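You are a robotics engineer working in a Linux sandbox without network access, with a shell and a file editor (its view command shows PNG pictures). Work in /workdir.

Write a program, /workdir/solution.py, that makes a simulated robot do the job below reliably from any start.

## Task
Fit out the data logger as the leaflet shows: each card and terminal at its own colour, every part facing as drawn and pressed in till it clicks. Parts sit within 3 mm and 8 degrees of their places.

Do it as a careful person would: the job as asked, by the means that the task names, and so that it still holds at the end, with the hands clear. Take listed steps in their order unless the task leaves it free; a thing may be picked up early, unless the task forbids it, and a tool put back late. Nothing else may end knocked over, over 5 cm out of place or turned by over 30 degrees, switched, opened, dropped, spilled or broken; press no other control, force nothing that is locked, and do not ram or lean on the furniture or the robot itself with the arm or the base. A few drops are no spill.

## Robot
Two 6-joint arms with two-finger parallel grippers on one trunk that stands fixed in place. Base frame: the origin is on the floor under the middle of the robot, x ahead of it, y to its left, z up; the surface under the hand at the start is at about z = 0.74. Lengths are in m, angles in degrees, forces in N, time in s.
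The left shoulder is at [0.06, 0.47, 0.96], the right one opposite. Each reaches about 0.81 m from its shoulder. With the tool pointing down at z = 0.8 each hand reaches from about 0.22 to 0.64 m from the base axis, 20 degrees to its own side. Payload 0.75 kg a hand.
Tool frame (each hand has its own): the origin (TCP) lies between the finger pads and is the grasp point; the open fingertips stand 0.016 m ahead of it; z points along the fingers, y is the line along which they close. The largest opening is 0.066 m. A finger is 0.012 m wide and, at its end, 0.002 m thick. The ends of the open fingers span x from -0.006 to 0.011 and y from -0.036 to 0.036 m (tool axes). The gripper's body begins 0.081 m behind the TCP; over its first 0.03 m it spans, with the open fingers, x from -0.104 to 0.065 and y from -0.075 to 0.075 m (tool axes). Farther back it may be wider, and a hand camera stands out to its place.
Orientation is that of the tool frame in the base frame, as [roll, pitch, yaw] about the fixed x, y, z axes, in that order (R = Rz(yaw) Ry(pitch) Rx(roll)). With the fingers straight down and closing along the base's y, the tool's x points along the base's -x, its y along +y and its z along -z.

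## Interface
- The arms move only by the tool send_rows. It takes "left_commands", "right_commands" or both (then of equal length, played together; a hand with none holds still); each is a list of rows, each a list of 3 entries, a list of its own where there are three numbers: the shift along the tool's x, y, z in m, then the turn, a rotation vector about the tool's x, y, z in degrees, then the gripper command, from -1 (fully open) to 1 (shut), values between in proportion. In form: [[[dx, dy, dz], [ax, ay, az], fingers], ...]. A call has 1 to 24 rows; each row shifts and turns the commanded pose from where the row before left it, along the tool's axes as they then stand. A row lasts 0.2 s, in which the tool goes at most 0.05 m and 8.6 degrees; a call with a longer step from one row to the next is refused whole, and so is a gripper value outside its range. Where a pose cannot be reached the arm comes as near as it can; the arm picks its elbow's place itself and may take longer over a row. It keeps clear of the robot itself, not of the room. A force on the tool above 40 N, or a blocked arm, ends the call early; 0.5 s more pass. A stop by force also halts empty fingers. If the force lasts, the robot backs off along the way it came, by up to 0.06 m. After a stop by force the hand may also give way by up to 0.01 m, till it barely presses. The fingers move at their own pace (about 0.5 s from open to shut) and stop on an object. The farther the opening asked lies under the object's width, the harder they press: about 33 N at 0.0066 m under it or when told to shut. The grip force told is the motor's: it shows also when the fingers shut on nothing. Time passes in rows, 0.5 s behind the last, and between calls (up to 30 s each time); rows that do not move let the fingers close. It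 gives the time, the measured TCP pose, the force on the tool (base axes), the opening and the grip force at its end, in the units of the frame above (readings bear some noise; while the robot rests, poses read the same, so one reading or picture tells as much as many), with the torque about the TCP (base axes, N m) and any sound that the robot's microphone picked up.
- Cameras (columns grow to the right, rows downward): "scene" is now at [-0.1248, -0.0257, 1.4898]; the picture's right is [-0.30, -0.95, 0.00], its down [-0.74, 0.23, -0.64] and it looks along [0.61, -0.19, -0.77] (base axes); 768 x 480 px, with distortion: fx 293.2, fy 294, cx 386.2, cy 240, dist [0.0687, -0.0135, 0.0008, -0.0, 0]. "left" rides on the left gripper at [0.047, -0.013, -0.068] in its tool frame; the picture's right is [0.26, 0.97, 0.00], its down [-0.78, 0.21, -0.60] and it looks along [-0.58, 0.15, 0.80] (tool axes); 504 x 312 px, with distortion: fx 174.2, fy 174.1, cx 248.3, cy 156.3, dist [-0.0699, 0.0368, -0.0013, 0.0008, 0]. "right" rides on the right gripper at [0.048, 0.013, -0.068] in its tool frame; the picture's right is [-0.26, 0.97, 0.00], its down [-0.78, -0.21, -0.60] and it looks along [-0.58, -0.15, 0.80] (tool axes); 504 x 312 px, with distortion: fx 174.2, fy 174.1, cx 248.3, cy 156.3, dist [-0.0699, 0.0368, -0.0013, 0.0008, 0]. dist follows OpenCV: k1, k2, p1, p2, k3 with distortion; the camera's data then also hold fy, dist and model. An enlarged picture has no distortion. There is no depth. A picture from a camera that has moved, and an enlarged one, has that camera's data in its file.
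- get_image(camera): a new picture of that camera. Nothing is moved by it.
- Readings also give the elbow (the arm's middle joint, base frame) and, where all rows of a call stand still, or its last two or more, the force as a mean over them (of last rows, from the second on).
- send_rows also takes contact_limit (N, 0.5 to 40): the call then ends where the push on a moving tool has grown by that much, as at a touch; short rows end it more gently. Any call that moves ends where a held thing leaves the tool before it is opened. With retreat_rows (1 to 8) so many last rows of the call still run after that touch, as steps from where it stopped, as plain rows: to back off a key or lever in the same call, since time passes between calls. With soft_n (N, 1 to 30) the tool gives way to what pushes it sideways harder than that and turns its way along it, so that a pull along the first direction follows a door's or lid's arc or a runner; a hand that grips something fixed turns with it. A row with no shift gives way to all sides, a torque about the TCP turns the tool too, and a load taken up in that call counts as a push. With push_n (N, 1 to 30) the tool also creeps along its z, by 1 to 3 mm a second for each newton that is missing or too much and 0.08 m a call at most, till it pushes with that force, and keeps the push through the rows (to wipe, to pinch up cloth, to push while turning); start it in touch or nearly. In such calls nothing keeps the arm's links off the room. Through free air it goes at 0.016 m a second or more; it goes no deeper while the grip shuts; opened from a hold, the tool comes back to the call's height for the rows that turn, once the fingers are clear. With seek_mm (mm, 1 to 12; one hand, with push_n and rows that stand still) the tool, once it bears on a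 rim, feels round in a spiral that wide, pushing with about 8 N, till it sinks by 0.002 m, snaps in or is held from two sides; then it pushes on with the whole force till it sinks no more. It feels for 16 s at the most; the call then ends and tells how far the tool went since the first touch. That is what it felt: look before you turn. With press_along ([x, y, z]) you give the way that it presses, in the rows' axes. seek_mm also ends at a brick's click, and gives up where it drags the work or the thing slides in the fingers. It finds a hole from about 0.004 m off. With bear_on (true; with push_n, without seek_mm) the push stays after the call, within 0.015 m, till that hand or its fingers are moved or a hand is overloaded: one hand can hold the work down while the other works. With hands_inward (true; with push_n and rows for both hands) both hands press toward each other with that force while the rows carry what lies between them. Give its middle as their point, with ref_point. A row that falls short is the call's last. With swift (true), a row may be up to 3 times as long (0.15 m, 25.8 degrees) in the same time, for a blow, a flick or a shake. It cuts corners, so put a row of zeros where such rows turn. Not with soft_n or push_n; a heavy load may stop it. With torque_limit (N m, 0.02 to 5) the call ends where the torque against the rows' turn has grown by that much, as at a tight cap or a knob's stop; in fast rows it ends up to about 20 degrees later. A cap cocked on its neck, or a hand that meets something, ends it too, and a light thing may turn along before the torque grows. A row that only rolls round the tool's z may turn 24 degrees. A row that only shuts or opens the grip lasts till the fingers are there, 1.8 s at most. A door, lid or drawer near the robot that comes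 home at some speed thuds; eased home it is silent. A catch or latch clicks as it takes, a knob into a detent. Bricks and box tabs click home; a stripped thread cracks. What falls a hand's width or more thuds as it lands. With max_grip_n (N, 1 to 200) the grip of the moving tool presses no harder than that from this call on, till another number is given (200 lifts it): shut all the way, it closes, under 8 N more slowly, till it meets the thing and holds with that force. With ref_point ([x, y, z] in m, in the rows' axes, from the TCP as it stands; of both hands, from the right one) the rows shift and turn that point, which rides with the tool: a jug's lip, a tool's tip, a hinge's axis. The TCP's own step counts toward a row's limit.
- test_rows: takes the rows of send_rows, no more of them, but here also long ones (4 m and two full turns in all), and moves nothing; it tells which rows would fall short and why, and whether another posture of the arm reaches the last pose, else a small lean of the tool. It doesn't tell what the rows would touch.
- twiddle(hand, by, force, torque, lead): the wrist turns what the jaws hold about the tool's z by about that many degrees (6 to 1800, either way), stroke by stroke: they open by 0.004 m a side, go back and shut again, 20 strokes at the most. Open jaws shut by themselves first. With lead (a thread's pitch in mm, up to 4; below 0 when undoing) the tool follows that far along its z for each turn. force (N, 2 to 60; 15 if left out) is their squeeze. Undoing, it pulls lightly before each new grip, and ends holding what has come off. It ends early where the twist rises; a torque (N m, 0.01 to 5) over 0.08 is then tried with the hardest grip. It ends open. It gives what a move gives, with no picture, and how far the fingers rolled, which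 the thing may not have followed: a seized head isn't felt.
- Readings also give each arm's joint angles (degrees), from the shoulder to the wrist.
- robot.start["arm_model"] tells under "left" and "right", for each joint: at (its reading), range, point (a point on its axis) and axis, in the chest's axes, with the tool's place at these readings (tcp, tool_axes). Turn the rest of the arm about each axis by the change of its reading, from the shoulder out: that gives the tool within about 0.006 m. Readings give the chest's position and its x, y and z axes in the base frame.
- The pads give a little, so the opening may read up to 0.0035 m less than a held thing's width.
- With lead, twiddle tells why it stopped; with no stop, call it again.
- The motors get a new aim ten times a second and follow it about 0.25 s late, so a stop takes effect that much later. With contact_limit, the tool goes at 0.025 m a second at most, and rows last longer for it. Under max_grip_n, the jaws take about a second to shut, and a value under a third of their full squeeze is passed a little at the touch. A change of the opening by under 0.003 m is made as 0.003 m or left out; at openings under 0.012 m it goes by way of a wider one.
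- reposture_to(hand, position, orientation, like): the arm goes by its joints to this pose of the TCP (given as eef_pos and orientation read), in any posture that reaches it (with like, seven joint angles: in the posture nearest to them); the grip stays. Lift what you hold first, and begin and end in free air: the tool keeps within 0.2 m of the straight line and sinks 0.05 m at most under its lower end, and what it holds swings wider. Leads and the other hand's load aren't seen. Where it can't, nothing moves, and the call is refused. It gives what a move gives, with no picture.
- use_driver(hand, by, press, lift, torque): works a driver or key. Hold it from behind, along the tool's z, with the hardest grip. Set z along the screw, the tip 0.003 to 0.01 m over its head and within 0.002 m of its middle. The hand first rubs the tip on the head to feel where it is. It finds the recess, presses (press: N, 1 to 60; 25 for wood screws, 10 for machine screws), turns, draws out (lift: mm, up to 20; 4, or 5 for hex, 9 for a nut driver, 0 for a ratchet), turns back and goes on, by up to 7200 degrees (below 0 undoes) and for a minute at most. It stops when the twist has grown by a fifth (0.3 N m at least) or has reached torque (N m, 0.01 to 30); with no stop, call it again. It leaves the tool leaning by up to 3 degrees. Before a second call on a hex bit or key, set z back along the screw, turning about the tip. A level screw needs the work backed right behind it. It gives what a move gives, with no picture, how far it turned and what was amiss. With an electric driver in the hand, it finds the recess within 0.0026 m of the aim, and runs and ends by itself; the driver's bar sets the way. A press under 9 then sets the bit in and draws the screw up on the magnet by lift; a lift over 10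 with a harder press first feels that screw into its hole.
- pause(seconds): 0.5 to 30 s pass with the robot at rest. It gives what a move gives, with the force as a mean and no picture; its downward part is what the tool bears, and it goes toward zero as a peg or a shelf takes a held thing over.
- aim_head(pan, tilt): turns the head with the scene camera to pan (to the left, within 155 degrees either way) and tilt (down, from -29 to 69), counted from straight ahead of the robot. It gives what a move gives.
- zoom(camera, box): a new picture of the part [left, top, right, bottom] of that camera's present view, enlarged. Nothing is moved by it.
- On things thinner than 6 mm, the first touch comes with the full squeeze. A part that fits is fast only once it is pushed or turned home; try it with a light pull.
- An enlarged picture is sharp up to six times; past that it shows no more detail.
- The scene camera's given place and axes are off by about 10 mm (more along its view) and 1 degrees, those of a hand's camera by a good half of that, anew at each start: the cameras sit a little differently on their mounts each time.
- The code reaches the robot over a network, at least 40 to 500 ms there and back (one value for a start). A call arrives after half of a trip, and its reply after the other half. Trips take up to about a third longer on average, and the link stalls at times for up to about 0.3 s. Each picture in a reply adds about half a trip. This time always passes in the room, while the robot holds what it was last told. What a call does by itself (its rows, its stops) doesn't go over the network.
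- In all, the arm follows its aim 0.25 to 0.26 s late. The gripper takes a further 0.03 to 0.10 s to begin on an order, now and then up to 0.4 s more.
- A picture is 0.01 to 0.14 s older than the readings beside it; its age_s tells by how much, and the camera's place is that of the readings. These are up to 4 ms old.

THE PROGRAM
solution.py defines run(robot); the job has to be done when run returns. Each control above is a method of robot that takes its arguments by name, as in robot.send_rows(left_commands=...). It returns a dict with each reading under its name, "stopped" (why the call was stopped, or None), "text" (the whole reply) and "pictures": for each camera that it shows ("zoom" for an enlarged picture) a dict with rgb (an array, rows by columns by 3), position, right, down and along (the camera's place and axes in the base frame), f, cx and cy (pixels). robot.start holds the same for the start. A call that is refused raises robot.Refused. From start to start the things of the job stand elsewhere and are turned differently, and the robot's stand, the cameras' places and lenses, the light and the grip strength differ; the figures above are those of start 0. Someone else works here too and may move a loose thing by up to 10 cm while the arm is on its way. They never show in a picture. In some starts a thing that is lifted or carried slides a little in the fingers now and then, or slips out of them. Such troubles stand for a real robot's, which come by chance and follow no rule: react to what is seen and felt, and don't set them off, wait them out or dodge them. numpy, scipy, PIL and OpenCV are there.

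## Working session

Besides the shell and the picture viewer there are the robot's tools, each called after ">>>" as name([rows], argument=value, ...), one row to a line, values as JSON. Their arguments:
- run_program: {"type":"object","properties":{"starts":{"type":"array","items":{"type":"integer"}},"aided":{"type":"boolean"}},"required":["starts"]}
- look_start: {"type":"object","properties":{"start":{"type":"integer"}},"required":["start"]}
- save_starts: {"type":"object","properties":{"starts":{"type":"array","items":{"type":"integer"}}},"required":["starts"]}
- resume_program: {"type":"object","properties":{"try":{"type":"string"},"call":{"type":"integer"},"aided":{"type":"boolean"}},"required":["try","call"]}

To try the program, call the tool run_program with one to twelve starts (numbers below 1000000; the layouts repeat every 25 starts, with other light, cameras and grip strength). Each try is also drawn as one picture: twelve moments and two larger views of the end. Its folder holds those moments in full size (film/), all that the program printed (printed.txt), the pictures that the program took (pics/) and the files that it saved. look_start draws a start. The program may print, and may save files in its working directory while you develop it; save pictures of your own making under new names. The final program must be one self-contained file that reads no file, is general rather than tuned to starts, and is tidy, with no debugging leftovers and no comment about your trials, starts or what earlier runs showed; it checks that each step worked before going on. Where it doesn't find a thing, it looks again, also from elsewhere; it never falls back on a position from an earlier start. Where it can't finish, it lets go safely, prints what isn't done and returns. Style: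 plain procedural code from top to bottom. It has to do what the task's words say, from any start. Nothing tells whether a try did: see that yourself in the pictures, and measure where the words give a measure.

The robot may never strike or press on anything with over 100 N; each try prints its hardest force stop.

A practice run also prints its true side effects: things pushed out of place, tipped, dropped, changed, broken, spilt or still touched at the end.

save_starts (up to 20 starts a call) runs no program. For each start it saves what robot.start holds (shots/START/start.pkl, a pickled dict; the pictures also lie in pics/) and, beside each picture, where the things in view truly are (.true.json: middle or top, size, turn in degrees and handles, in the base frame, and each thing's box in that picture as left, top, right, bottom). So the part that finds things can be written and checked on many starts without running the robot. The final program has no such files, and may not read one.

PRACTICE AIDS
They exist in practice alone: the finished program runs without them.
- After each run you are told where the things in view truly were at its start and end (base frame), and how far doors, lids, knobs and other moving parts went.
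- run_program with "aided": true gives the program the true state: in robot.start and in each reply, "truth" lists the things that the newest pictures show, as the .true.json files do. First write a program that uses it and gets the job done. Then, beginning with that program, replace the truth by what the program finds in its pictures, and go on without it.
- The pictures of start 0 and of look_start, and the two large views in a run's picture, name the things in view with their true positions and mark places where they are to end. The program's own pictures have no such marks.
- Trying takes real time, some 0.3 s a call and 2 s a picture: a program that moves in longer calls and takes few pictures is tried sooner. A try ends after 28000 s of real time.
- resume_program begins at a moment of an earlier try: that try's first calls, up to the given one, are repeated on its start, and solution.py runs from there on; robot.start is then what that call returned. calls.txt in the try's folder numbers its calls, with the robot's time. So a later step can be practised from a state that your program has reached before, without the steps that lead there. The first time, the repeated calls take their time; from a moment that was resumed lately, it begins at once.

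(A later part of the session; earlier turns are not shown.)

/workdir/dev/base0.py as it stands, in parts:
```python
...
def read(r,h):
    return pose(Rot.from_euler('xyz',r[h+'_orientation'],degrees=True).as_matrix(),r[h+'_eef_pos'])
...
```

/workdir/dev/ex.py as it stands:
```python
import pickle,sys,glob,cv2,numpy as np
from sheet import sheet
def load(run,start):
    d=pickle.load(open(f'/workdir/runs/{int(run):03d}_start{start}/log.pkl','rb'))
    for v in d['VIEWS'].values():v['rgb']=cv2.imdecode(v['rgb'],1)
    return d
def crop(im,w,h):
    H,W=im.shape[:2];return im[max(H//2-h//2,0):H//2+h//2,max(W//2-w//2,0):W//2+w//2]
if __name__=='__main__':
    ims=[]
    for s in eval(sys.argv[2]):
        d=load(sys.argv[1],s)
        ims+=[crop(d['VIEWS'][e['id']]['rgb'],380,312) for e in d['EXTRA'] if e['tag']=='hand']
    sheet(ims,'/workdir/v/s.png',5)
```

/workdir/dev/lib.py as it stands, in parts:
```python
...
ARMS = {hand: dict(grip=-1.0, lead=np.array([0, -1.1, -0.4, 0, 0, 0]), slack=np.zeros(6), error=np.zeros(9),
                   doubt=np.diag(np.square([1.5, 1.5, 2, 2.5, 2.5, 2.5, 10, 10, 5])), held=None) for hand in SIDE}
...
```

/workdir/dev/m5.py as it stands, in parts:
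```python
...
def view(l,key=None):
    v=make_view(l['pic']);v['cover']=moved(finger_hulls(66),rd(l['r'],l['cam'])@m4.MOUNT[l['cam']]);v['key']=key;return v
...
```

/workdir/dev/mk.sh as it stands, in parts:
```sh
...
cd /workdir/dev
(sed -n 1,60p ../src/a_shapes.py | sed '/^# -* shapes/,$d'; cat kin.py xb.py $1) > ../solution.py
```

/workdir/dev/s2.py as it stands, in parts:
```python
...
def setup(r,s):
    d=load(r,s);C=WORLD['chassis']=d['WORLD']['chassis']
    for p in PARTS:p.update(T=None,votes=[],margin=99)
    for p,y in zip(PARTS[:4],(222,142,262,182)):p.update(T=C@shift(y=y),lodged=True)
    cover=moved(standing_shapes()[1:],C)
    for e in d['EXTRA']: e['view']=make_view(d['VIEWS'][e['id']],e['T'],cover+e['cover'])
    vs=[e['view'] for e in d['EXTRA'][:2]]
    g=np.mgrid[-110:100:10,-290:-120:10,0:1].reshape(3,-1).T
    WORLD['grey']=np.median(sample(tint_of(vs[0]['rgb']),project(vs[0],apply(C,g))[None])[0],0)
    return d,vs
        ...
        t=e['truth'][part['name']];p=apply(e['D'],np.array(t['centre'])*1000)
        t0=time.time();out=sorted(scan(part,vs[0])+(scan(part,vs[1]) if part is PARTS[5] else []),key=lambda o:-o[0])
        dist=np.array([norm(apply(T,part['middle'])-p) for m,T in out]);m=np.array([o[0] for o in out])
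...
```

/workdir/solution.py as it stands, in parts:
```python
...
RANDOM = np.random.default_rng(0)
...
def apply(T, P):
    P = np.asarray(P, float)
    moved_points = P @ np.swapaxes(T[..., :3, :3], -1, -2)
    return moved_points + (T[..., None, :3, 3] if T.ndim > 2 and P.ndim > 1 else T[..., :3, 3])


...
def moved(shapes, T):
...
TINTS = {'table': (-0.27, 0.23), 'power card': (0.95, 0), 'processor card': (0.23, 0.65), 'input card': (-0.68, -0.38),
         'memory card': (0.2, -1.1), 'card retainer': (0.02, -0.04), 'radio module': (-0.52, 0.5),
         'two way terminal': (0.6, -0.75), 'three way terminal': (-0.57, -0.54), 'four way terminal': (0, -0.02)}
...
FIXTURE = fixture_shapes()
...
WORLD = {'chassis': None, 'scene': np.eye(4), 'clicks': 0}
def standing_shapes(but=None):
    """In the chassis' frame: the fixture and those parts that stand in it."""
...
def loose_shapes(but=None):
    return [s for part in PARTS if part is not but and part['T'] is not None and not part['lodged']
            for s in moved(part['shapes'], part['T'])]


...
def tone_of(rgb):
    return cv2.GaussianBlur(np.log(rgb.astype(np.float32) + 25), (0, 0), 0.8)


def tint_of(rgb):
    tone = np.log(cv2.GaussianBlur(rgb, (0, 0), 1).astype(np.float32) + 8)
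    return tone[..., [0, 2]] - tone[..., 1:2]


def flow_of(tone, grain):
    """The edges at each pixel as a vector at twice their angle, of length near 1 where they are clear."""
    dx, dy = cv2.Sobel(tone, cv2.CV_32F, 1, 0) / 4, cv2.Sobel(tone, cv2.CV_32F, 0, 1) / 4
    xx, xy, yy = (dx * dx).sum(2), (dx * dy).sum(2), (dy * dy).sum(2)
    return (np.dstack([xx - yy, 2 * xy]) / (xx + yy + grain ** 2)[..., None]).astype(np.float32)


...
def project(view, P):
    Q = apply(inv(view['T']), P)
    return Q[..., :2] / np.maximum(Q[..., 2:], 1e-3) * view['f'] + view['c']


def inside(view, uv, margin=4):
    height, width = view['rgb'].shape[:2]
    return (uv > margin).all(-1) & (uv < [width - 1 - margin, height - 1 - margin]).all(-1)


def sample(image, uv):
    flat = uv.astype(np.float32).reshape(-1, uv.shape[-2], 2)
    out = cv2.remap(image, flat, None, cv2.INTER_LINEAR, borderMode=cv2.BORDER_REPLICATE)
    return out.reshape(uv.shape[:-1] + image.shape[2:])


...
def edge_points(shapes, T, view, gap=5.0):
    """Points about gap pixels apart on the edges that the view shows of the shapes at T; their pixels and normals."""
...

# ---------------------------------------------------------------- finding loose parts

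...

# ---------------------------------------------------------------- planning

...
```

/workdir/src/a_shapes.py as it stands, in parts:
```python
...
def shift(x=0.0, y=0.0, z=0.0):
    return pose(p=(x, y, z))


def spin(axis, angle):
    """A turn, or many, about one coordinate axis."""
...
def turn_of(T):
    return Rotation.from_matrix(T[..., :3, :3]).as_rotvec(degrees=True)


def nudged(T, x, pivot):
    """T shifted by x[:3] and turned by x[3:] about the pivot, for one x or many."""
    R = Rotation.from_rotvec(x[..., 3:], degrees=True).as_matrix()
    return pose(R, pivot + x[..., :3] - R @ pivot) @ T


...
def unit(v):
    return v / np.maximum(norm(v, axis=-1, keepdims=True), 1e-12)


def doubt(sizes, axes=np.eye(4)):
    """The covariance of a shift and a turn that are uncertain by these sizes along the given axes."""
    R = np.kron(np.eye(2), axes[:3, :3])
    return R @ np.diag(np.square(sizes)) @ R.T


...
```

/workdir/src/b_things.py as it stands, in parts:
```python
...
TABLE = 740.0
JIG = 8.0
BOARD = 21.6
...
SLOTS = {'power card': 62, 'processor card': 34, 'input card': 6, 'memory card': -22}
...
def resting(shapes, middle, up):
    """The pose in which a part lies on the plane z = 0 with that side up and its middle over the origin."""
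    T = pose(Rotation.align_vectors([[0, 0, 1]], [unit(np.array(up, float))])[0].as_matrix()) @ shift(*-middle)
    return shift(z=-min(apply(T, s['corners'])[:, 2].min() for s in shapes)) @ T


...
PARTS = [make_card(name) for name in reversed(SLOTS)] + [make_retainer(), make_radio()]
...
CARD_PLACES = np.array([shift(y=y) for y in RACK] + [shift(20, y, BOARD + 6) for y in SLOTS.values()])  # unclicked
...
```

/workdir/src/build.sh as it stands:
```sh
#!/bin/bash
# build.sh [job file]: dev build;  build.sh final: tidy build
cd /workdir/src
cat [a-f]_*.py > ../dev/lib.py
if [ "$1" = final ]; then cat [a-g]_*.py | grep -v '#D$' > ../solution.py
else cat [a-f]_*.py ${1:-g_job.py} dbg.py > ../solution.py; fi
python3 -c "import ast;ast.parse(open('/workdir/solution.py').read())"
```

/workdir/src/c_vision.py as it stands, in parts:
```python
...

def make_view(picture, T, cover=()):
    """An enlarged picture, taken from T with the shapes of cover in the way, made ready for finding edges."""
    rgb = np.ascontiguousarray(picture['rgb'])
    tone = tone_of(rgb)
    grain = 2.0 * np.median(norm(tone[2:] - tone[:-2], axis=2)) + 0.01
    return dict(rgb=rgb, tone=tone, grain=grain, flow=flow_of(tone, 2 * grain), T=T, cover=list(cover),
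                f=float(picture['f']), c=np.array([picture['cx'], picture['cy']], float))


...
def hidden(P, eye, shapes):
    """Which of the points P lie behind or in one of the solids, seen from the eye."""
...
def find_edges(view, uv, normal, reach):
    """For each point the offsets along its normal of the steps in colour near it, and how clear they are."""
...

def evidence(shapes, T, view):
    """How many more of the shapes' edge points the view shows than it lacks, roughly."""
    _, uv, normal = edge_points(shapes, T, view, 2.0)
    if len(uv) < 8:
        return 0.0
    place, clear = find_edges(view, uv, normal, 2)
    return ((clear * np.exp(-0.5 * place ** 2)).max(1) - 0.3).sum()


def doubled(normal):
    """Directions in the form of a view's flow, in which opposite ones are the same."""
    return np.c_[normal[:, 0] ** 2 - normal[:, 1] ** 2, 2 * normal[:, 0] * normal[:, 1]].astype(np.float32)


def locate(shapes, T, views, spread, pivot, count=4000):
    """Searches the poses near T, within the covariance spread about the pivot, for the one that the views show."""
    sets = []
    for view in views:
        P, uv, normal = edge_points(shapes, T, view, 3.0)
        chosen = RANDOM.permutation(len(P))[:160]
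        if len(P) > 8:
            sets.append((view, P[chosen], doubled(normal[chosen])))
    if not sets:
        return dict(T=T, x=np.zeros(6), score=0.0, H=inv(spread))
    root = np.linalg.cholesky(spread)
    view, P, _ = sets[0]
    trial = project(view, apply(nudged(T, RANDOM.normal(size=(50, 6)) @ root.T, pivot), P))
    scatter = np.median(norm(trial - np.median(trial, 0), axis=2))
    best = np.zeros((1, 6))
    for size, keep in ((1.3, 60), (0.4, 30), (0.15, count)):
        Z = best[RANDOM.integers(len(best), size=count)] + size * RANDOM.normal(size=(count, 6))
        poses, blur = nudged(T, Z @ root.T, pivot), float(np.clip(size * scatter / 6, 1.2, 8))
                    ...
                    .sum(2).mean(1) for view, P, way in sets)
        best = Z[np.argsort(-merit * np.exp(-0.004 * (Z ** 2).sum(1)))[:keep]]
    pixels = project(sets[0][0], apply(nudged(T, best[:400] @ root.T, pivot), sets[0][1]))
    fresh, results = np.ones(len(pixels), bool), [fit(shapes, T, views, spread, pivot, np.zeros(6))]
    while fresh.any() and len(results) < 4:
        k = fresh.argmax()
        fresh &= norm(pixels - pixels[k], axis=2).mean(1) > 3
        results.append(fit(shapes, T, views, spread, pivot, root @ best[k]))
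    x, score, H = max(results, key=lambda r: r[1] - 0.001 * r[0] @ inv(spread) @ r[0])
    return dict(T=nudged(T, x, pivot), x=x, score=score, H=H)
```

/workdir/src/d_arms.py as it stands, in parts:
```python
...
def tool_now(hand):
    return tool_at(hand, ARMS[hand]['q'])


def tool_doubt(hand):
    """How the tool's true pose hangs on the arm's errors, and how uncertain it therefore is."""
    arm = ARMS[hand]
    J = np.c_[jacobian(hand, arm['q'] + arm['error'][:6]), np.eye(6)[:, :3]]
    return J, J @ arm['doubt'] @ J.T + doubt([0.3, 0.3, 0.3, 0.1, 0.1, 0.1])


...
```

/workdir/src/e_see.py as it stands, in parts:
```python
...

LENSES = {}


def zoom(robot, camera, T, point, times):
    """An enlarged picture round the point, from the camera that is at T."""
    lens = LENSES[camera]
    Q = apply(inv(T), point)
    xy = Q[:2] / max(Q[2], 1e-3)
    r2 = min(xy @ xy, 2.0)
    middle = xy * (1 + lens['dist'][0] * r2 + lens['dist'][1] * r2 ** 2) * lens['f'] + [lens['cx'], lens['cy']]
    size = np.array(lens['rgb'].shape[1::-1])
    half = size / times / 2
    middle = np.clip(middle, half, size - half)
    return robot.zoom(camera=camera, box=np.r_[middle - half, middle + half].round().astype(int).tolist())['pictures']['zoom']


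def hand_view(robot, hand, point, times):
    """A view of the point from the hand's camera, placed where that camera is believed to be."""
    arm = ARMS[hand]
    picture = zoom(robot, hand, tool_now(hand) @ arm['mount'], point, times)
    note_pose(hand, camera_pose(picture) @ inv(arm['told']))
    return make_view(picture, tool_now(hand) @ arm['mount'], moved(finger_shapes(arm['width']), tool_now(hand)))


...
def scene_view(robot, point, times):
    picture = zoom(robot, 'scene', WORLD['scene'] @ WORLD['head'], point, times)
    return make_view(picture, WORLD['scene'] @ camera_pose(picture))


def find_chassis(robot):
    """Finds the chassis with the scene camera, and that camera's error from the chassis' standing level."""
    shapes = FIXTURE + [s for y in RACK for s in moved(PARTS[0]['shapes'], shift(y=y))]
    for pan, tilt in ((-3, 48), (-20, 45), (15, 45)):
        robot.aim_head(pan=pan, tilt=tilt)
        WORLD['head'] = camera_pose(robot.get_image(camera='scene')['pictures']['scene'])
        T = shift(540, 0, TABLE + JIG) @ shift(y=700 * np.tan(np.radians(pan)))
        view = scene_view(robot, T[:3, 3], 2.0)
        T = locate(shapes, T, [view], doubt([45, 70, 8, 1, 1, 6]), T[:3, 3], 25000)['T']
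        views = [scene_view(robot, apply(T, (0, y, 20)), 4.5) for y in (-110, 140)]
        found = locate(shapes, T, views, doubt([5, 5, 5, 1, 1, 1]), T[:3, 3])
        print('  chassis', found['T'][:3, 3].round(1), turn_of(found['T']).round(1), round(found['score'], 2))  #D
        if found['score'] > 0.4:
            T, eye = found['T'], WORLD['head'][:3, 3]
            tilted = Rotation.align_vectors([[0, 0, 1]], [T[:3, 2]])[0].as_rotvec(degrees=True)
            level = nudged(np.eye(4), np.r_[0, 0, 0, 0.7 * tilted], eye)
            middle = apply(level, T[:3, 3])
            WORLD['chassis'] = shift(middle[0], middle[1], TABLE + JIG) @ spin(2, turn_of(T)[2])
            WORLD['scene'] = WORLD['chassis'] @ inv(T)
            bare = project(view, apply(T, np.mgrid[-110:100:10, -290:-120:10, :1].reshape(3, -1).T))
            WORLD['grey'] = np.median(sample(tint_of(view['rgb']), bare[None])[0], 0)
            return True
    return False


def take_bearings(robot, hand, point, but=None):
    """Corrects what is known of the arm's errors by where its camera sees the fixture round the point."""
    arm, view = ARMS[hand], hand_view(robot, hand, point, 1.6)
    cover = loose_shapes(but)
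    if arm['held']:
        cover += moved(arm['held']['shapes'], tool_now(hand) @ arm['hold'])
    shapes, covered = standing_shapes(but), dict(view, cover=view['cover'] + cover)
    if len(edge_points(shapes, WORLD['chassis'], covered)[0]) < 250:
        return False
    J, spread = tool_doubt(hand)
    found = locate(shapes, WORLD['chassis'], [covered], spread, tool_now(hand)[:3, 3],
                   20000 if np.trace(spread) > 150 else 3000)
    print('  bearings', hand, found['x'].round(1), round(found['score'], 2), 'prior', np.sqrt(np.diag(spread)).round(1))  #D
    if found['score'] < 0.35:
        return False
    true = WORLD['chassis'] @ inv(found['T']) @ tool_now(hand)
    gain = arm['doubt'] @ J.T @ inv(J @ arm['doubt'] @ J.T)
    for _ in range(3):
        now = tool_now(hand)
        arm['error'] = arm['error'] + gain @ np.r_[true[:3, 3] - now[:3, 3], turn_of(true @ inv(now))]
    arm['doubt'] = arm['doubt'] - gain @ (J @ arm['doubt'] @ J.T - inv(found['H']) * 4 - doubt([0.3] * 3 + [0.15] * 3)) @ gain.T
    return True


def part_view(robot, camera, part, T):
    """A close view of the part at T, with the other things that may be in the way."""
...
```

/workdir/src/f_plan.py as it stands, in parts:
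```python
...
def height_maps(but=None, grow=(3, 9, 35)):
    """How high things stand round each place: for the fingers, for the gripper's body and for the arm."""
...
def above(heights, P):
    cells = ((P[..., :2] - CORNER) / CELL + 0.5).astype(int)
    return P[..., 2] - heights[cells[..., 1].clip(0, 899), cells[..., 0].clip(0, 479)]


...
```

```bash
cd /workdir/src; cat > e_seek.py <<'E'
# ---------------------------------------------------------------- finding loose parts

def likeness(view, part):
    """For each pixel of the view, how well it has the part's colour."""
    tint = np.array(TINTS[part['name']])
    off = norm(tint_of(view['rgb']) - GREYS[view['camera']] - tint, axis=2) / (0.08 + 0.14 * norm(tint))
    return np.exp(-0.5 * off ** 2).astype(np.float32)


def inner_pixels(part, T, view, outline):
    """Pixels on the part's coloured body that lie well off its edges."""
    corners = part['shapes'][0]['corners']
    uv = project(view, apply(T, RANDOM.uniform(corners.min(0) + 0.5, corners.max(0) - 0.5, (80, 3))))
    return uv[np.argsort(-norm(uv[:, None] - outline, axis=2).min(1))[:16]]


def explained(view, part):
    """Where a wide view shows the edges of known things, or something large that stands beside the jig."""
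    chassis = WORLD['chassis']
    odd = (norm(tint_of(view['rgb']) - GREYS[view['camera']] - TINTS['table'], axis=2) > 0.2).astype(np.uint8)
    jig = project(view, apply(chassis, FIXTURE[0]['corners'])).clip(-9999, 9999)
    cv2.fillConvexPoly(odd, cv2.convexHull(jig.astype(np.int32)), 0)
    mask = cv2.dilate(cv2.morphologyEx(cv2.medianBlur(odd, 9), cv2.MORPH_OPEN, np.ones((45, 45))), np.ones((5, 5)))
    shapes = moved(standing_shapes(part), chassis) + loose_shapes(part)
    columns, rows = edge_points(shapes, np.eye(4), dict(view, cover=[]), 2)[1].round().astype(int).T
    mask[rows, columns] = 1
    return cv2.dilate(mask, np.ones((5, 5)))


def tinted(view, like, points):
    """Which of the points the view shows near something of the wanted colour."""
    uv = project(view, points)
    return inside(view, uv, 10) & (sample(cv2.dilate(cv2.blur(like, (5, 5)), np.ones((21, 21))), uv[None, :32000])[0] > 0.4)


def scan(part, view, lies):
    """Poses in which a wide view might show the part lying about in one of these ways, each with its merit."""
    flow = flow_of(tone_of(cv2.medianBlur(view['rgb'], 5)), 0.8 * view['grain'])
    like = likeness(view, part)
    if norm(TINTS[part['name']]) < 0.2:
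        flow_mask = 1 - explained(view, part)[..., None]
    else:
        flow_mask = 1
    found = []
    return found
E
git status 2>/dev/null | head -1; cp ../runs/021_start0/solution.py /tmp/s21.py; python3 - <<'E'
s=open('/tmp/s21.py').read()
a=s.index('# ---------------------------------------------------------------- finding loose parts');b=s.index('# ---------------------------------------------------------------- planning')
open('/workdir/src/e_seek.py','w').write(s[a:b])
E
cd /workdir; git init -q . 2>/dev/null && printf 'runs\nshots\nv\npics\nstart0\ndev/*.pkl\n__pycache__\n' > .gitignore && git add -A >/dev/null 2>&1 && git -c user.name=a -c user.email=a@b commit -qm "work" && git log --oneline | head -2; tail -5 src/e_seek.py
```

```text
    T = weigh_twins(part, found['T'], view)
    part['T'] = shift(*middle - middle_of(part, T)) @ T
    return T
```

```bash
cd /workdir/src; rm -f ../.gitignore; cat > e_seek.py <<'E'
# ---------------------------------------------------------------- finding loose parts

def likeness(view, part):
    """For each pixel of the view, how well it has the part's colour."""
    tint = np.array(TINTS[part['name']])
    off = norm(tint_of(view['rgb']) - GREYS[view['camera']] - tint, axis=2) / (0.08 + 0.14 * norm(tint))
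    return np.exp(-0.5 * off ** 2).astype(np.float32)


def inner_pixels(part, T, view, outline):
    """Pixels on the part's coloured body that lie well off its edges."""
    corners = part['shapes'][0]['corners']
    uv = project(view, apply(T, RANDOM.uniform(corners.min(0) + 0.5, corners.max(0) - 0.5, (80, 3))))
    return uv[np.argsort(-norm(uv[:, None] - outline, axis=2).min(1))[:16]]


def explained(view, part):
    """Where a wide view shows the edges of known things, or something large that stands beside the jig."""
    chassis = WORLD['chassis']
    odd = (norm(tint_of(view['rgb']) - GREYS[view['camera']] - TINTS['table'], axis=2) > 0.2).astype(np.uint8)
    jig = project(view, apply(chassis, FIXTURE[0]['corners'])).clip(-9999, 9999)
    cv2.fillConvexPoly(odd, cv2.convexHull(jig.astype(np.int32)), 0)
    mask = cv2.dilate(cv2.morphologyEx(cv2.medianBlur(odd, 9), cv2.MORPH_OPEN, np.ones((45, 45))), np.ones((5, 5)))
    shapes = moved(standing_shapes(part), chassis) + loose_shapes(part)
    columns, rows = edge_points(shapes, np.eye(4), dict(view, cover=[]), 2)[1].round().astype(int).T
    mask[rows, columns] = 1
    return cv2.dilate(mask, np.ones((5, 5)))


def value_at(view, image, points):
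    """What the image, which matches the view, holds at each of the points; 0 outside it."""
    uv = project(view, points)
    seen = inside(view, uv, 10)
    columns, rows = (uv * seen[:, None]).astype(int).T
    return image[rows, columns] * seen


def tinted(view, part, points):
    """Which of the points the view shows near something of the part's colour."""
    return value_at(view, cv2.dilate(cv2.blur(likeness(view, part), (5, 5)), np.ones((21, 21))), points) > 0.4


def scan(part, view, lies):
    """Poses in which a wide view might show the part lying about in one of these ways, each with its merit."""
    flow = flow_of(tone_of(cv2.medianBlur(view['rgb'], 5)), 0.8 * view['grain'])
    like = likeness(view, part) * (1 - norm(flow, axis=2))
    if norm(TINTS[part['name']]) < 0.2:
        flow *= 1 - explained(view, part)[..., None]
    flow = cv2.GaussianBlur(flow, (0, 0), 1.0)
    x, y = np.mgrid[-350:215:2, -400:400:2].reshape(2, -1)
    places = apply(WORLD['chassis'], np.c_[x, y, np.where((np.abs(x) < 68) & (np.abs(y) < 100), BOARD, -JIG / 2)])
    busy = value_at(view, cv2.blur(norm(flow, axis=2), (31, 31)), places + [0, 0, 8])
    places = places[tinted(view, part, places + [0, 0, 8]) & (busy > 0.08)]
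    cells = places // [100 if view['camera'] == 'scene' else 40]
    gap = max(3, np.ptp(part['corners'], axis=0).max() / 18)
    found = []
    for cell in np.unique(cells, axis=0):
        here = places[(cells == cell).all(1)]
        moves = (project(view, here) - project(view, here.mean(0)))[:, None]
        for T in shift(*here.mean(0)) @ lies:
            _, uv, normal = edge_points(part['rough'], T, dict(view, cover=[]), gap)
            if len(uv) > 10:
                merit = (sample(flow, moves + uv) * doubled(normal)).sum(2).mean(1)
                merit *= sample(like, moves + inner_pixels(part, T, view, uv)).mean(1)
                found.append((merit.max(), shift(*here[merit.argmax()] - here.mean(0)) @ T))
    return found


def middle_of(part, T=None):
    return apply(part['T'] if T is None else T, part['middle'])


def apart(A, B):
    """The angle between two poses."""
    return norm(turn_of(A @ inv(B)), axis=-1)


def rested(part, T, eye):
    """The pose T moved along the line of sight to where the part rests on what is under it."""
    ground = np.minimum(height_maps(part, grow=(1,))[0], TABLE + JIG + BOARD)
    points = apply(T, np.r_[part['corners'], (part['corners'] + part['middle']) / 2])
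    steps = np.arange(25, -25, -0.5)[:, None] * unit(middle_of(part, T) - eye)
    gaps = np.sort(above(ground, points + steps[:, None]), axis=1)[:, :3].mean(1)
    return shift(*steps[np.argmax(gaps > 0)]) @ T if gaps.max() > 0 else T


def weigh_twins(part, T, view):
    """Adds what the view says of the part's look-alike poses at T to its votes, and gives the likeliest of them."""
    if len(part['twins']) == 1:
        return T
    poses = T @ part['twins']
    part['votes'] += [(P, evidence(part['holes'], P, view)) for P in poses]
    tally = np.array([sum(value for voted, value in part['votes'] if apart(voted, P) < 35) for P in poses])
    first, second = np.argsort(-tally, kind='stable')[:2]
    part.update(margin=tally[first] - tally[second], rival=poses[second])
    print('    twins', tally.round(1))  #D
    return poses[first]


def confirm(part, T, view):
    """How sure it is, by its edges and its colour, that a close view shows the part near T; and its pose there."""
    turn, middle = min(7, 250 / np.ptp(part['corners'], axis=0).max()), middle_of(part, T)
    level = locate(part['rough'], T, [view], doubt([3, 3, 3, 0.7, 0.7, turn]), middle, 1500)['T']
    tilted = locate(part['rough'], level, [view], doubt([2, 2, 2, 8, 8, turn]), middle, 2500)['T']
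    score, T = max((agreement(part['rough'], level, view), level),
                   (agreement(part['rough'], tilted, view) - 0.04, tilted), key=first_of)
    if score <= 0:
        return 0.0, T
    if len(part['twins']) > 1 and score > 0.3:
        twin = max(T @ part['twins'], key=lambda P: evidence(part['holes'], P, view))
        twin = locate(part['shapes'], twin, [view], doubt([1, 1, 1, 3, 3, 3]), middle, 500)['T']
        score, T = max((score, T), (agreement(part['shapes'], twin, view), twin), key=first_of)
    outline = edge_points(part['rough'], T, dict(view, cover=[]), 3)[1]
    like = sample(likeness(view, part), inner_pixels(part, T, view, outline)[None]).mean()
    return score * min(0.3 + 2 * like, 1), T


def seat_of(part, T):
    """The home or card place in which the part at T stands, fully or part way, if any."""
    places = WORLD['chassis'] @ np.array(part['homes'] + list(CARD_PLACES) * (part['name'] in SLOTS))
    offsets = middle_of(part, T) - apply(places, part['middle'])
    near = (norm(offsets[:, :2], axis=1) < 7) & (offsets[:, 2] > -6) & (offsets[:, 2] < part['depth'] + 3)
    near &= apart(places, T) < 9
    return places[near.argmax()] if near.any() else None


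def candidates(part, views, lies):
    """The few different poses that the wide views suggest most."""
    found = sorted((pair for view in views for pair in scan(part, view, lies)), key=first_of, reverse=True)
    chosen = []
    for merit, T in found[:400]:
        close = [U for U in chosen if norm(middle_of(part, T) - middle_of(part, U)) < 20]
        if len(chosen) < 12 and merit > 0.4 * found[0][0] and len(close) < 4 \
                and all(apart(T @ part['twins'], U).min() > 25 for U in close):
            chosen.append(T)
    return chosen


def best_of(robot, camera, part, guesses):
    """Looks closely at each guess. Gives the best score, with its pose and its view."""
    views, results = [], [(0.0, None, None)]
    for T in guesses:
        middle = middle_of(part, T)
        view = next((view for point, view in views if norm(point - middle) < (60 if camera == 'scene' else 20)), None)
        if view is None:
            if max(results, key=first_of)[0] > 0.62:
                continue
            view = part_view(robot, camera, part, T)
            views.append((middle, view))
        results.append((*confirm(part, T, view), view))
    if len(results) > 1: print('  scores', part['name'], np.round([r[0] for r in results[1:]], 2))  #D
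    return max(results, key=first_of)


def wide_views(robot):
    return [scene_view(robot, apply(WORLD['chassis'], (-65, y, 0)), 900 / LENSES['scene']['f']) for y in (-190, 170)]


def find(robot, part, views=None):
    """Finds the part: where it was last known, else in a card's place, else lying flat, else lying anyhow.

    It looks with the camera of the wide views, if such are given. Tells whether it found the part."""
    camera, size = views[0]['camera'] if views else 'scene', np.ptp(part['corners'], axis=0).max()
    best = best_of(robot, camera, part, [] if part['T'] is None else [part['T']])
    for stage, enough in enumerate((0.5, 0.5, 0.42 * (norm(TINTS[part['name']]) > 0.2))):
        if best[0] >= enough:
            break
        views = views or wide_views(robot)
        if stage == 0:
            places = WORLD['chassis'] @ CARD_PLACES[:8 * (part['name'] in SLOTS)]
            guesses = [T for view in views for T in places[tinted(view, part, apply(places, (-20, 0, 68)))]]
        elif stage == 1:
            period = 180 if len(part['twins']) > 1 or len(part['homes']) > 1 else 360
            turns = spin(2, np.arange(0, period, min(12, 400 / size)))
            guesses = candidates(part, views, np.concatenate([turns @ rest for rest in part['rests']]))
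        else:
            lies = [spin(2, RANDOM.uniform(0, 360)) @ resting(part['shapes'], part['middle'], up)
                    for up in RANDOM.normal(size=(1000, 3))]
            guesses = candidates(part, views, np.array(lies))
        other = best_of(robot, camera, part, guesses)
        if other[0] > best[0] + 0.03:
            best, part['votes'] = other, []
    score, T, view = best
    if score < 0.4:
        part.update(T=None, lodged=False, votes=[])
        return False
    T = weigh_twins(part, T, view)
    part['lodged'] = seat_of(part, T) is not None
    part['T'] = T if part['lodged'] else rested(part, T, view['T'][:3, 3])
    print('  found', part['name'], round(score, 2), middle_of(part).round(1), turn_of(part['T']).round(), part['lodged'], round(part['margin'], 1))  #D
    return True


def see_loose(robot, hand, part):
    """Where the hand's camera shows the part, by that arm's reckoning; None if it isn't about where it was."""
    middle = middle_of(part)
    take_bearings(robot, hand, middle, part)
    view = part_view(robot, hand, part, part['T'])
    turn = min(4, 200 / np.ptp(part['corners'], axis=0).max())
    spread = doubt([2, 2, 2, 3, 3, turn]) + np.pad(tool_doubt(hand)[1][:3, :3], (0, 3))
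    results = [locate(part['shapes'], part['T'], [view], spread, middle, 6000)]
    if len(part['twins']) > 1 and not part['lodged'] and (part['margin'] < 6 or results[0]['merit'] < 0.65):
        rolls = shift(*part['middle']) @ [np.eye(4), spin(0, 90), spin(1, 90), spin(2, 90)] @ shift(*-part['middle'])
        results += [locate(part['rough'], T, [view], spread, middle, 6000) for T in part['T'] @ rolls]
    found = results[np.argmax([r['merit'] - 0.04 * (k > 1) for k, r in enumerate(results)])]
    print('  seen', found['x'].round(1), np.round([r['merit'] for r in results], 2), round(agreement(part['rough'], found['T'], view), 2))  #D
    if found['merit'] < 0.42:
        return None
    T = weigh_twins(part, found['T'], view)
    part['T'] = shift(*middle - middle_of(part, T)) @ T
    return T


E
python3 - <<'E'
def sub(f,a,b,n=1):
    s=open(f).read(); assert s.count(a)>=1,(f,a); open(f,'w').write(s.replace(a,b) if n==0 else s.replace(a,b,n))
sub('a_shapes.py','''def doubt(''','''def first_of(row):
    return row[0]


def doubt(''')
sub('c_vision.py','''def evidence(shapes, T, view):
    """How many more of the shapes' edge points the view shows than it lacks, roughly."""
    _, uv, normal = edge_points(shapes, T, view, 2.0)
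    if len(uv) < 8:
        return 0.0
    place, clear = find_edges(view, uv, normal, 2)
    return ((clear * np.exp(-0.5 * place ** 2)).max(1) - 0.3).sum()


''','''def edge_hits(shapes, T, view):
    """For close points on the edges of the shapes at T: how well the view shows an edge there, and their normals."""
    _, uv, normal = edge_points(shapes, T, view, 2.0)
    if len(uv) < 8:
        return np.zeros(0), normal
    place, clear = find_edges(view, uv, normal, 2)
    return (clear * np.exp(-0.5 * place ** 2)).max(1), normal


def evidence(shapes, T, view):
    """How many more of the shapes' edge points the view shows than it lacks, roughly."""
    return (edge_hits(shapes, T, view)[0] - 0.3).sum()


def agreement(shapes, T, view):
    """How well the view shows the shapes at T. The edges of their main direction count for no more than the rest."""
    hits, normal = edge_hits(shapes, T, view)
    if len(hits) < 30:
        return 0.0
    main = doubled(normal) @ unit(doubled(normal).sum(0)) > 0.6
    shown = len(hits) / len(edge_points(shapes, T, dict(view, cover=[]), 2.0)[0])
    return np.sqrt(hits[main].sum() * hits[~main].sum() / (main.sum() + 1) / ((~main).sum() + 1)) * min(0.4 + shown, 1)


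''')
sub('c_vision.py',"return dict(T=T, x=np.zeros(6), score=0.0, H=inv(spread))","return dict(T=T, x=np.zeros(6), score=0.0, merit=0.0, H=inv(spread))")
sub('c_vision.py','''    x, score, H = max(results, key=lambda r: r[1] - 0.001 * r[0] @ inv(spread) @ r[0])
    return dict(T=nudged(T, x, pivot), x=x, score=score, H=H)''','''    merit, x, score, H = max(((r[1] - 0.002 * r[0] @ inv(spread) @ r[0], *r) for r in results), key=first_of)
    return dict(T=nudged(T, x, pivot), x=x, score=score, merit=merit, H=H)''')
sub('c_vision.py','def make_view(picture, T, cover=()):','def make_view(camera, picture, T, cover=()):')
sub('c_vision.py',"    return dict(rgb=rgb, tone=tone, grain=grain, flow=flow_of(tone, 2 * grain), T=T, cover=list(cover),\n                f=float","    return dict(camera=camera, rgb=rgb, tone=tone, grain=grain, flow=flow_of(tone, 2 * grain), T=T, cover=list(cover),\n                f=float")
sub('e_see.py',"make_view(picture, ","make_view(hand, picture, ")
sub('e_see.py',"make_view(picture, ","make_view('scene', picture, ")
sub('e_see.py',"LENSES = {}\n","LENSES = {}\nGREYS = {}\n")
sub('e_see.py','''            bare = project(view, apply(T, np.mgrid[-110:100:10, -290:-120:10, :1].reshape(3, -1).T))
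            WORLD['grey'] = np.median(sample(tint_of(view['rgb']), bare[None])[0], 0)
''','''            note_grey(dict(view, T=WORLD['scene'] @ view['T']))
''')
sub('e_see.py','''def find_chassis(''','''def note_grey(view):
    """Notes the tint in which the view's camera shows the grey jig."""
    P = apply(WORLD['chassis'], np.mgrid[-120:105:8, -290:290:8, 1:2].reshape(3, -1).T)
    uv = project(view, P[~hidden(P, view['T'][:3, 3], moved(standing_shapes(), WORLD['chassis']) + view['cover'])])
    if inside(view, uv).sum() > 50:
        GREYS[view['camera']] = np.median(sample(tint_of(view['rgb']), uv[None, inside(view, uv)])[0], 0)


def find_chassis(''')
sub('e_see.py','''    true = WORLD['chassis'] @ inv(found['T']) @ tool_now(hand)
''','''    if hand not in GREYS:
        note_grey(dict(view, T=WORLD['chassis'] @ inv(found['T']) @ view['T']))
    true = WORLD['chassis'] @ inv(found['T']) @ tool_now(hand)
''')
E
cat > dbg.py <<'E'


# ---- dev hooks
import pickle, time, sys, base64
np.set_printoptions(precision=2, suppress=True, linewidth=200)
LOG = []
VERBOSE = True
VIEWS = {}
CALLS = [0]
MARKS = {}
RESUME = None
_locate = locate
_make_view = make_view
def make_view(camera, picture, T, cover=()):
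    v = _make_view(camera, picture, T, cover); v['id'] = len(VIEWS); VIEWS[v['id']] = {k: picture[k] for k in ('rgb', 'f', 'cx', 'cy')}
    VIEWS[v['id']].update(camera=camera, T=T, call=CALLS[0], width=ARMS.get(camera, {}).get('width'), mount=ARMS.get(camera, {}).get('mount'))
    return v
def locate(shapes, T, views, spread, pivot, *a, **k):
    r = _locate(shapes, T, views, spread, pivot, *a, **k)
    f = sys._getframe(1)
    while f.f_code.co_name.startswith('<'): f = f.f_back
    LOG.append(dict(by=f.f_code.co_name, T=T, spread=spread, pivot=pivot, r=r, args=a, part=(f.f_locals.get('part') or {}).get('name'),
                    views=[dict(id=v['id'], T=v['T'], uv0=edge_points(shapes, T, v, 4)[1].astype(np.float32), uv=edge_points(shapes, r['T'], v, 3)[1].astype(np.float32)) for v in views]))
    if f.f_code.co_name != 'confirm' or LOG[-2]['by'] != 'confirm': print(' [%d]' % (len(LOG) - 1), end='')
    return r
class Counted:
    def __init__(s, robot): s.robot, s.start, s.Refused = robot, robot.start, robot.Refused
    def __getattr__(s, name):
        def call(**k):
            CALLS[0] += 1
            return getattr(s.robot, name)(**k)
        return call
def checkpoint():
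    lenses = {c: dict({k: v for k, v in l.items() if k != 'rgb'}, shape=l['rgb'].shape) for c, l in LENSES.items()}
    MARKS[CALLS[0]] = pickle.dumps((ARMS, WORLD, GREYS, lenses, [{k: p[k] for k in ('T', 'lodged', 'done', 'votes', 'margin', 'rival') if k in p} for p in PARTS]))
    print('-- call', CALLS[0], 'cpu', round(time.process_time()))
if 'wake' in globals():
    _wake = wake
    def wake(robot):
        if RESUME is None:
            return _wake(robot)
        CALLS[0] = RESUME[0]
        arms, world, greys, lenses, parts = pickle.loads(base64.b64decode(RESUME[1]))
        ARMS.update(arms); WORLD.update(world); GREYS.update(greys)
        LENSES.update({c: dict(l, rgb=np.zeros(l['shape'], np.uint8)) for c, l in lenses.items()})
        for p, q in zip(PARTS, parts): p.update(q)
        return True
_run = run
def run(robot):
    t = time.process_time()
    try:
        _run(Counted(robot))
    finally:
        for v in VIEWS.values():
            v['rgb'] = cv2.imencode('.jpg', v['rgb'], [cv2.IMWRITE_JPEG_QUALITY, 95, cv2.IMWRITE_JPEG_SAMPLING_FACTOR, cv2.IMWRITE_JPEG_SAMPLING_FACTOR_444])[1]
        pickle.dump(dict(LOG=LOG, VIEWS=VIEWS, MARKS=MARKS, EXTRA=globals().get('EXTRA'), WORLD=WORLD, GREYS=GREYS), open('log.pkl', 'wb'))
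        print(' ' * 3500 + '.')
        print('cpu', round(time.process_time() - t), 'pictures', len(VIEWS), 'calls', CALLS[0], 'not done', [p['name'] for p in PARTS if not p['done']])
E
./build.sh; cd ../dev; python3 - <<'E'
s=open('s2.py').read()
s=s.replace("make_view(d['VIEWS'][e['id']]","make_view('scene',d['VIEWS'][e['id']]").replace("WORLD['grey']=","GREYS['scene']=")
a=s.index("        t0=time.time()")
s=s[:a]+'''        t0=time.time();size=np.ptp(part['corners'],axis=0).max()
        period = 180 if len(part['twins']) > 1 or len(part['homes']) > 1 else 360
        lies=np.concatenate([spin(2, np.arange(0, period, min(12, 400 / size))) @ rest for rest in part['rests']])
        out=sorted(scan(part,vs[0],lies),key=lambda o:-o[0])
        dist=np.array([norm(apply(T,part['middle'])-p) for m,T in out]);m=np.array([o[0] for o in out])
        bad=np.flatnonzero(dist>25)
        close=[x['view'] for x in d['EXTRA'] if x['tag']=='scene' and x['name']==part['name']][0]
        tried=[];res=[];t1=time.time()-t0
        for mm,T in out[:60]:
            if len(tried)<4 and norm(middle_of(part,T)-p)<25 and all(apart(T,U)>25 for U in tried):
                tried.append(T);res.append(confirm(part,T,close))
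        false=[];tried=[]
        for mm,T in out:
            if len(tried)<4 and 40<norm(middle_of(part,T)-p) and inside(close,project(close,apply(T,part['corners']))).all() and all(norm(T[:3,3]-U[:3,3])>15 for U in tried):
                tried.append(T);false.append(confirm(part,T,close)[0])
        sc,T=max(res,key=lambda r:r[0]);T=rested(part,T,close['T'][:3,3]);T=part['T']=weigh_twins(part,T,close)
        c=(part['corners'].min(0)+part['corners'].max(0))/2
        print(s,part['name'][:9],'true %.2f'%m[dist<18].max(initial=0),'false %.2f'%m[bad].max(initial=0),np.array([r[0] for r in res]),'F',np.array(false),'err',(apply(T,c)-p).round(1),'m %.1f'%part['margin'],'%.1fs'%t1,flush=True)
'''
open('s2.py','w').write(s)
E
(python3 s2.py 0 > /tmp/o0 2>&1 & python3 s2.py 1 > /tmp/o1 2>&1; wait); grep -hv twins /tmp/o0 /tmp/o1 | sort -k2,2 -k1,1n
```

```text
0 card reta true 0.49 false 0.43 [0.76 0.51] F [0.17 0.15 0.16 0.1 ] err [ 0.4 -0.7 -0.4] m 99.0 9.3s
1 card reta true 0.60 false 0.27 [0.73 0.48] F [0.18 0.47 0.11 0.17] err [-0.9 -0.1  0.9] m 99.0 7.1s
2 card reta true 0.55 false 0.24 [0.71 0.54] F [0.08 0.07 0.11 0.21] err [-0.6 -0.1  0.6] m 99.0 7.2s
3 card reta true 0.60 false 0.26 [0.71 0.47] F [0.18 0.17 0.16 0.14] err [-0.6 -0.2  0.5] m 99.0 8.8s
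4 card reta true 0.54 false 0.32 [0.6  0.43] F [0.22 0.19 0.25 0.16] err [-0.3 -0.3  0.4] m 99.0 7.9s
5 card reta true 0.29 false 0.22 [0.39 0.58 0.37] F [0.19 0.11 0.14 0.15] err [-0.7  0.   0.8] m 99.0 8.5s
6 card reta true 0.42 false 0.23 [0.68 0.49] F [0.18 0.24 0.24 0.31] err [-0.4 -0.3  0.5] m 99.0 8.5s
7 card reta true 0.65 false 0.43 [0.75 0.75 0.45 0.47] F [0.31 0.35 0.17 0.2 ] err [-0.7 -0.1  0.7] m 99.0 10.1s
8 card reta true 0.35 false 0.26 [0.67 0.52] F [0.35 0.32 0.06 0.17] err [-0.9 -0.1  1. ] m 99.0 9.3s
10 card reta true 0.54 false 0.26 [0.75 0.43 0.13 0.72] F [0.12 0.18 0.21 0.15] err [-0.6 -0.2  0.6] m 99.0 8.6s
0 four way  true 0.54 false 0.24 [0.63 0.39 0.48 0.35] F [0.35 0.2  0.27 0.37] err [-0.7 -0.1  0.3] m 7.8 3.1s
1 four way  true 0.62 false 0.30 [0.69 0.45 0.69 0.41] F [0.3  0.24 0.22 0.28] err [-0.5 -0.4  0.1] m 11.6 2.5s
2 four way  true 0.58 false 0.22 [0.73 0.44 0.73 0.72] F [0.17 0.25 0.15 0.15] err [-0.8 -0.2  0.5] m 22.9 2.6s
3 four way  true 0.49 false 0.24 [0.73 0.42 0.42 0.35] F [0.4  0.4  0.23 0.37] err [-0.1 -0.2  0.1] m 0.0 3.2s
4 four way  true 0.46 false 0.31 [0.63 0.41 0.41 0.41] F [0.24 0.2  0.19 0.21] err [-0.6 -0.1  0.5] m 13.7 2.7s
5 four way  true 0.64 false 0.23 [0.65 0.64 0.45 0.45] F [0.16 0.36 0.17 0.37] err [-0.3 -0.2  0.2] m 7.2 2.9s
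6 four way  true 0.54 false 0.21 [0.68 0.47 0.44 0.2 ] F [0.15 0.11 0.09 0.11] err [-0.4 -0.2  0.2] m 8.0 3.0s
7 four way  true 0.47 false 0.25 [0.73 0.52 0.42 0.33] F [0.24 0.17 0.29 0.16] err [ 0.2 -0.9 -0.7] m 12.5 3.4s
8 four way  true 0.47 false 0.24 [0.66 0.54 0.42 0.56] F [0.27 0.14 0.29 0.28] err [-0.6 -0.9 -0.2] m 0.0 3.1s
10 four way  true 0.39 false 0.22 [0.77 0.46 0.39 0.57] F [0.14 0.14 0.37 0.14] err [-0.2 -0.3  0.2] m 0.0 3.1s
0 radio mod true 0.37 false 0.06 [0.75 0.43 0.43 0.48] F [0.11 0.23 0.05 0.04] err [-0.7 -0.1  0.2] m 99.0 1.0s
1 radio mod true 0.34 false 0.10 [0.76 0.47 0.29 0.47] F [0.19 0.09 0.12 0.18] err [-0.3 -0.1  0.2] m 99.0 1.0s
2 radio mod true 0.16 false 0.10 [0.43 0.26 0.44 0.4 ] F [] err [-1.1 -0.5  0.3] m 99.0 0.6s
3 radio mod true 0.13 false 0.03 [0.77 0.5  0.3  0.44] F [0.06] err [ 0.6 -0.7  0.3] m 99.0 1.3s
4 radio mod true 0.08 false 0.02 [0.7  0.31 0.29 0.43] F [] err [0.5 0.6 0.5] m 99.0 1.4s
5 radio mod true 0.24 false 0.02 [0.45 0.57 0.28 0.29] F [0.04 0.03 0.03 0.02] err [ 0.1 -0.2  0.4] m 99.0 0.8s
6 radio mod true 0.37 false 0.07 [0.72 0.51 0.36 0.42] F [0.14 0.27 0.09 0.07] err [-0.1  0.6  0.2] m 99.0 1.2s
7 radio mod true 0.29 false 0.09 [0.74 0.48 0.47 0.33] F [0.17 0.1  0.16 0.1 ] err [ 0.2 -0.6  0.1] m 99.0 1.0s
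8 radio mod true 0.18 false 0.07 [0.7  0.43 0.47 0.3 ] F [0.09 0.12 0.13 0.1 ] err [-0.7 -0.5  0. ] m 99.0 1.0s
10 radio mod true 0.36 false 0.14 [0.69 0.47 0.4  0.41] F [0.18] err [-0.4 -0.3  0.3] m 99.0 0.9s
0 three way true 0.58 false 0.08 [0.73 0.78 0.5  0.48] F [0.16 0.43 0.59 0.39] err [-0.4 -0.4  0.1] m 0.0 0.5s
1 three way true 0.63 false 0.08 [0.72 0.75 0.75 0.56] F [0.39 0.58 0.5  0.39] err [-0.4 -0.1  0.2] m 21.6 0.4s
2 three way true 0.54 false 0.08 [0.67 0.68 0.68 0.57] F [0.58 0.57 0.35 0.29] err [-0.3  0.1  0.4] m 0.0 0.2s
3 three way true 0.60 false 0.08 [0.71 0.71 0.72 0.5 ] F [] err [-0.3 -0.2  0.2] m 18.1 0.4s
4 three way true 0.58 false 0.06 [0.75 0.72 0.   0.  ] F [0.24 0.13 0.16] err [-0.6 -0.   0.3] m 0.0 0.4s
5 three way true 0.63 false 0.11 [0.68 0.74 0.7  0.56] F [0.56 0.13 0.3  0.59] err [-0.5 -0.2  0.4] m 0.0 0.4s
6 three way true 0.48 false 0.07 [0.7  0.69 0.53 0.44] F [0.51 0.17 0.48 0.21] err [-0.7  0.   0.7] m 0.0 0.4s
7 three way true 0.69 false 0.11 [0. 0. 0. 0.] F [] err [-0.5 -0.3  0.1] m 15.3 0.4s
8 three way true 0.62 false 0.09 [0.78 0.72 0.77 0.59] F [0.61 0.   0.23] err [-0.8 -0.2  0.2] m 11.2 0.5s
10 three way true 0.62 false 0.08 [0.69 0.   0.31 0.69] F [0.56 0.57 0.19 0.53] err [-0.6 -0.1  0.4] m 7.9 0.4s
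0 two way t true 0.54 false 0.10 [0.78 0.64 0.79 0.55] F [] err [-0.  -0.6  0.4] m 3.3 0.4s
1 two way t true 0.41 false 0.06 [0.81 0.64 0.64 0.44] F [] err [-0.3 -0.   0.4] m 0.0 0.4s
2 two way t true 0.40 false 0.06 [0.78 0.77 0.45 0.62] F [] err [-0.4 -0.1  0.1] m 14.8 0.2s
3 two way t true 0.60 false 0.07 [0.78 0.48 0.76 0.39] F [] err [-0.6 -0.2  0.4] m 5.1 0.3s
4 two way t true 0.51 false 0.06 [0.79 0.61 0.48 0.79] F [] err [-0.3 -0.2  0.1] m 14.4 0.4s
5 two way t true 0.42 false 0.07 [0.63 0.68 0.68 0.63] F [] err [-0.1 -0.7  0.9] m 0.0 0.3s
6 two way t true 0.53 false 0.07 [0.68 0.68 0.44 0.5 ] F [] err [-0.5 -0.2  0.1] m 7.6 0.2s
7 two way t true 0.58 false 0.06 [0.77 0.46 0.44 0.34] F [] err [-0.6 -0.2  0.4] m 6.1 0.2s
8 two way t true 0.47 false 0.05 [0.73 0.63 0.71 0.62] F [] err [-0.2 -0.4  0.1] m 0.0 0.2s
10 two way t true 0.53 false 0.04 [0.74 0.51 0.61 0.61] F [] err [-0.6 -0.2  0.1] m 6.6 0.3s
```

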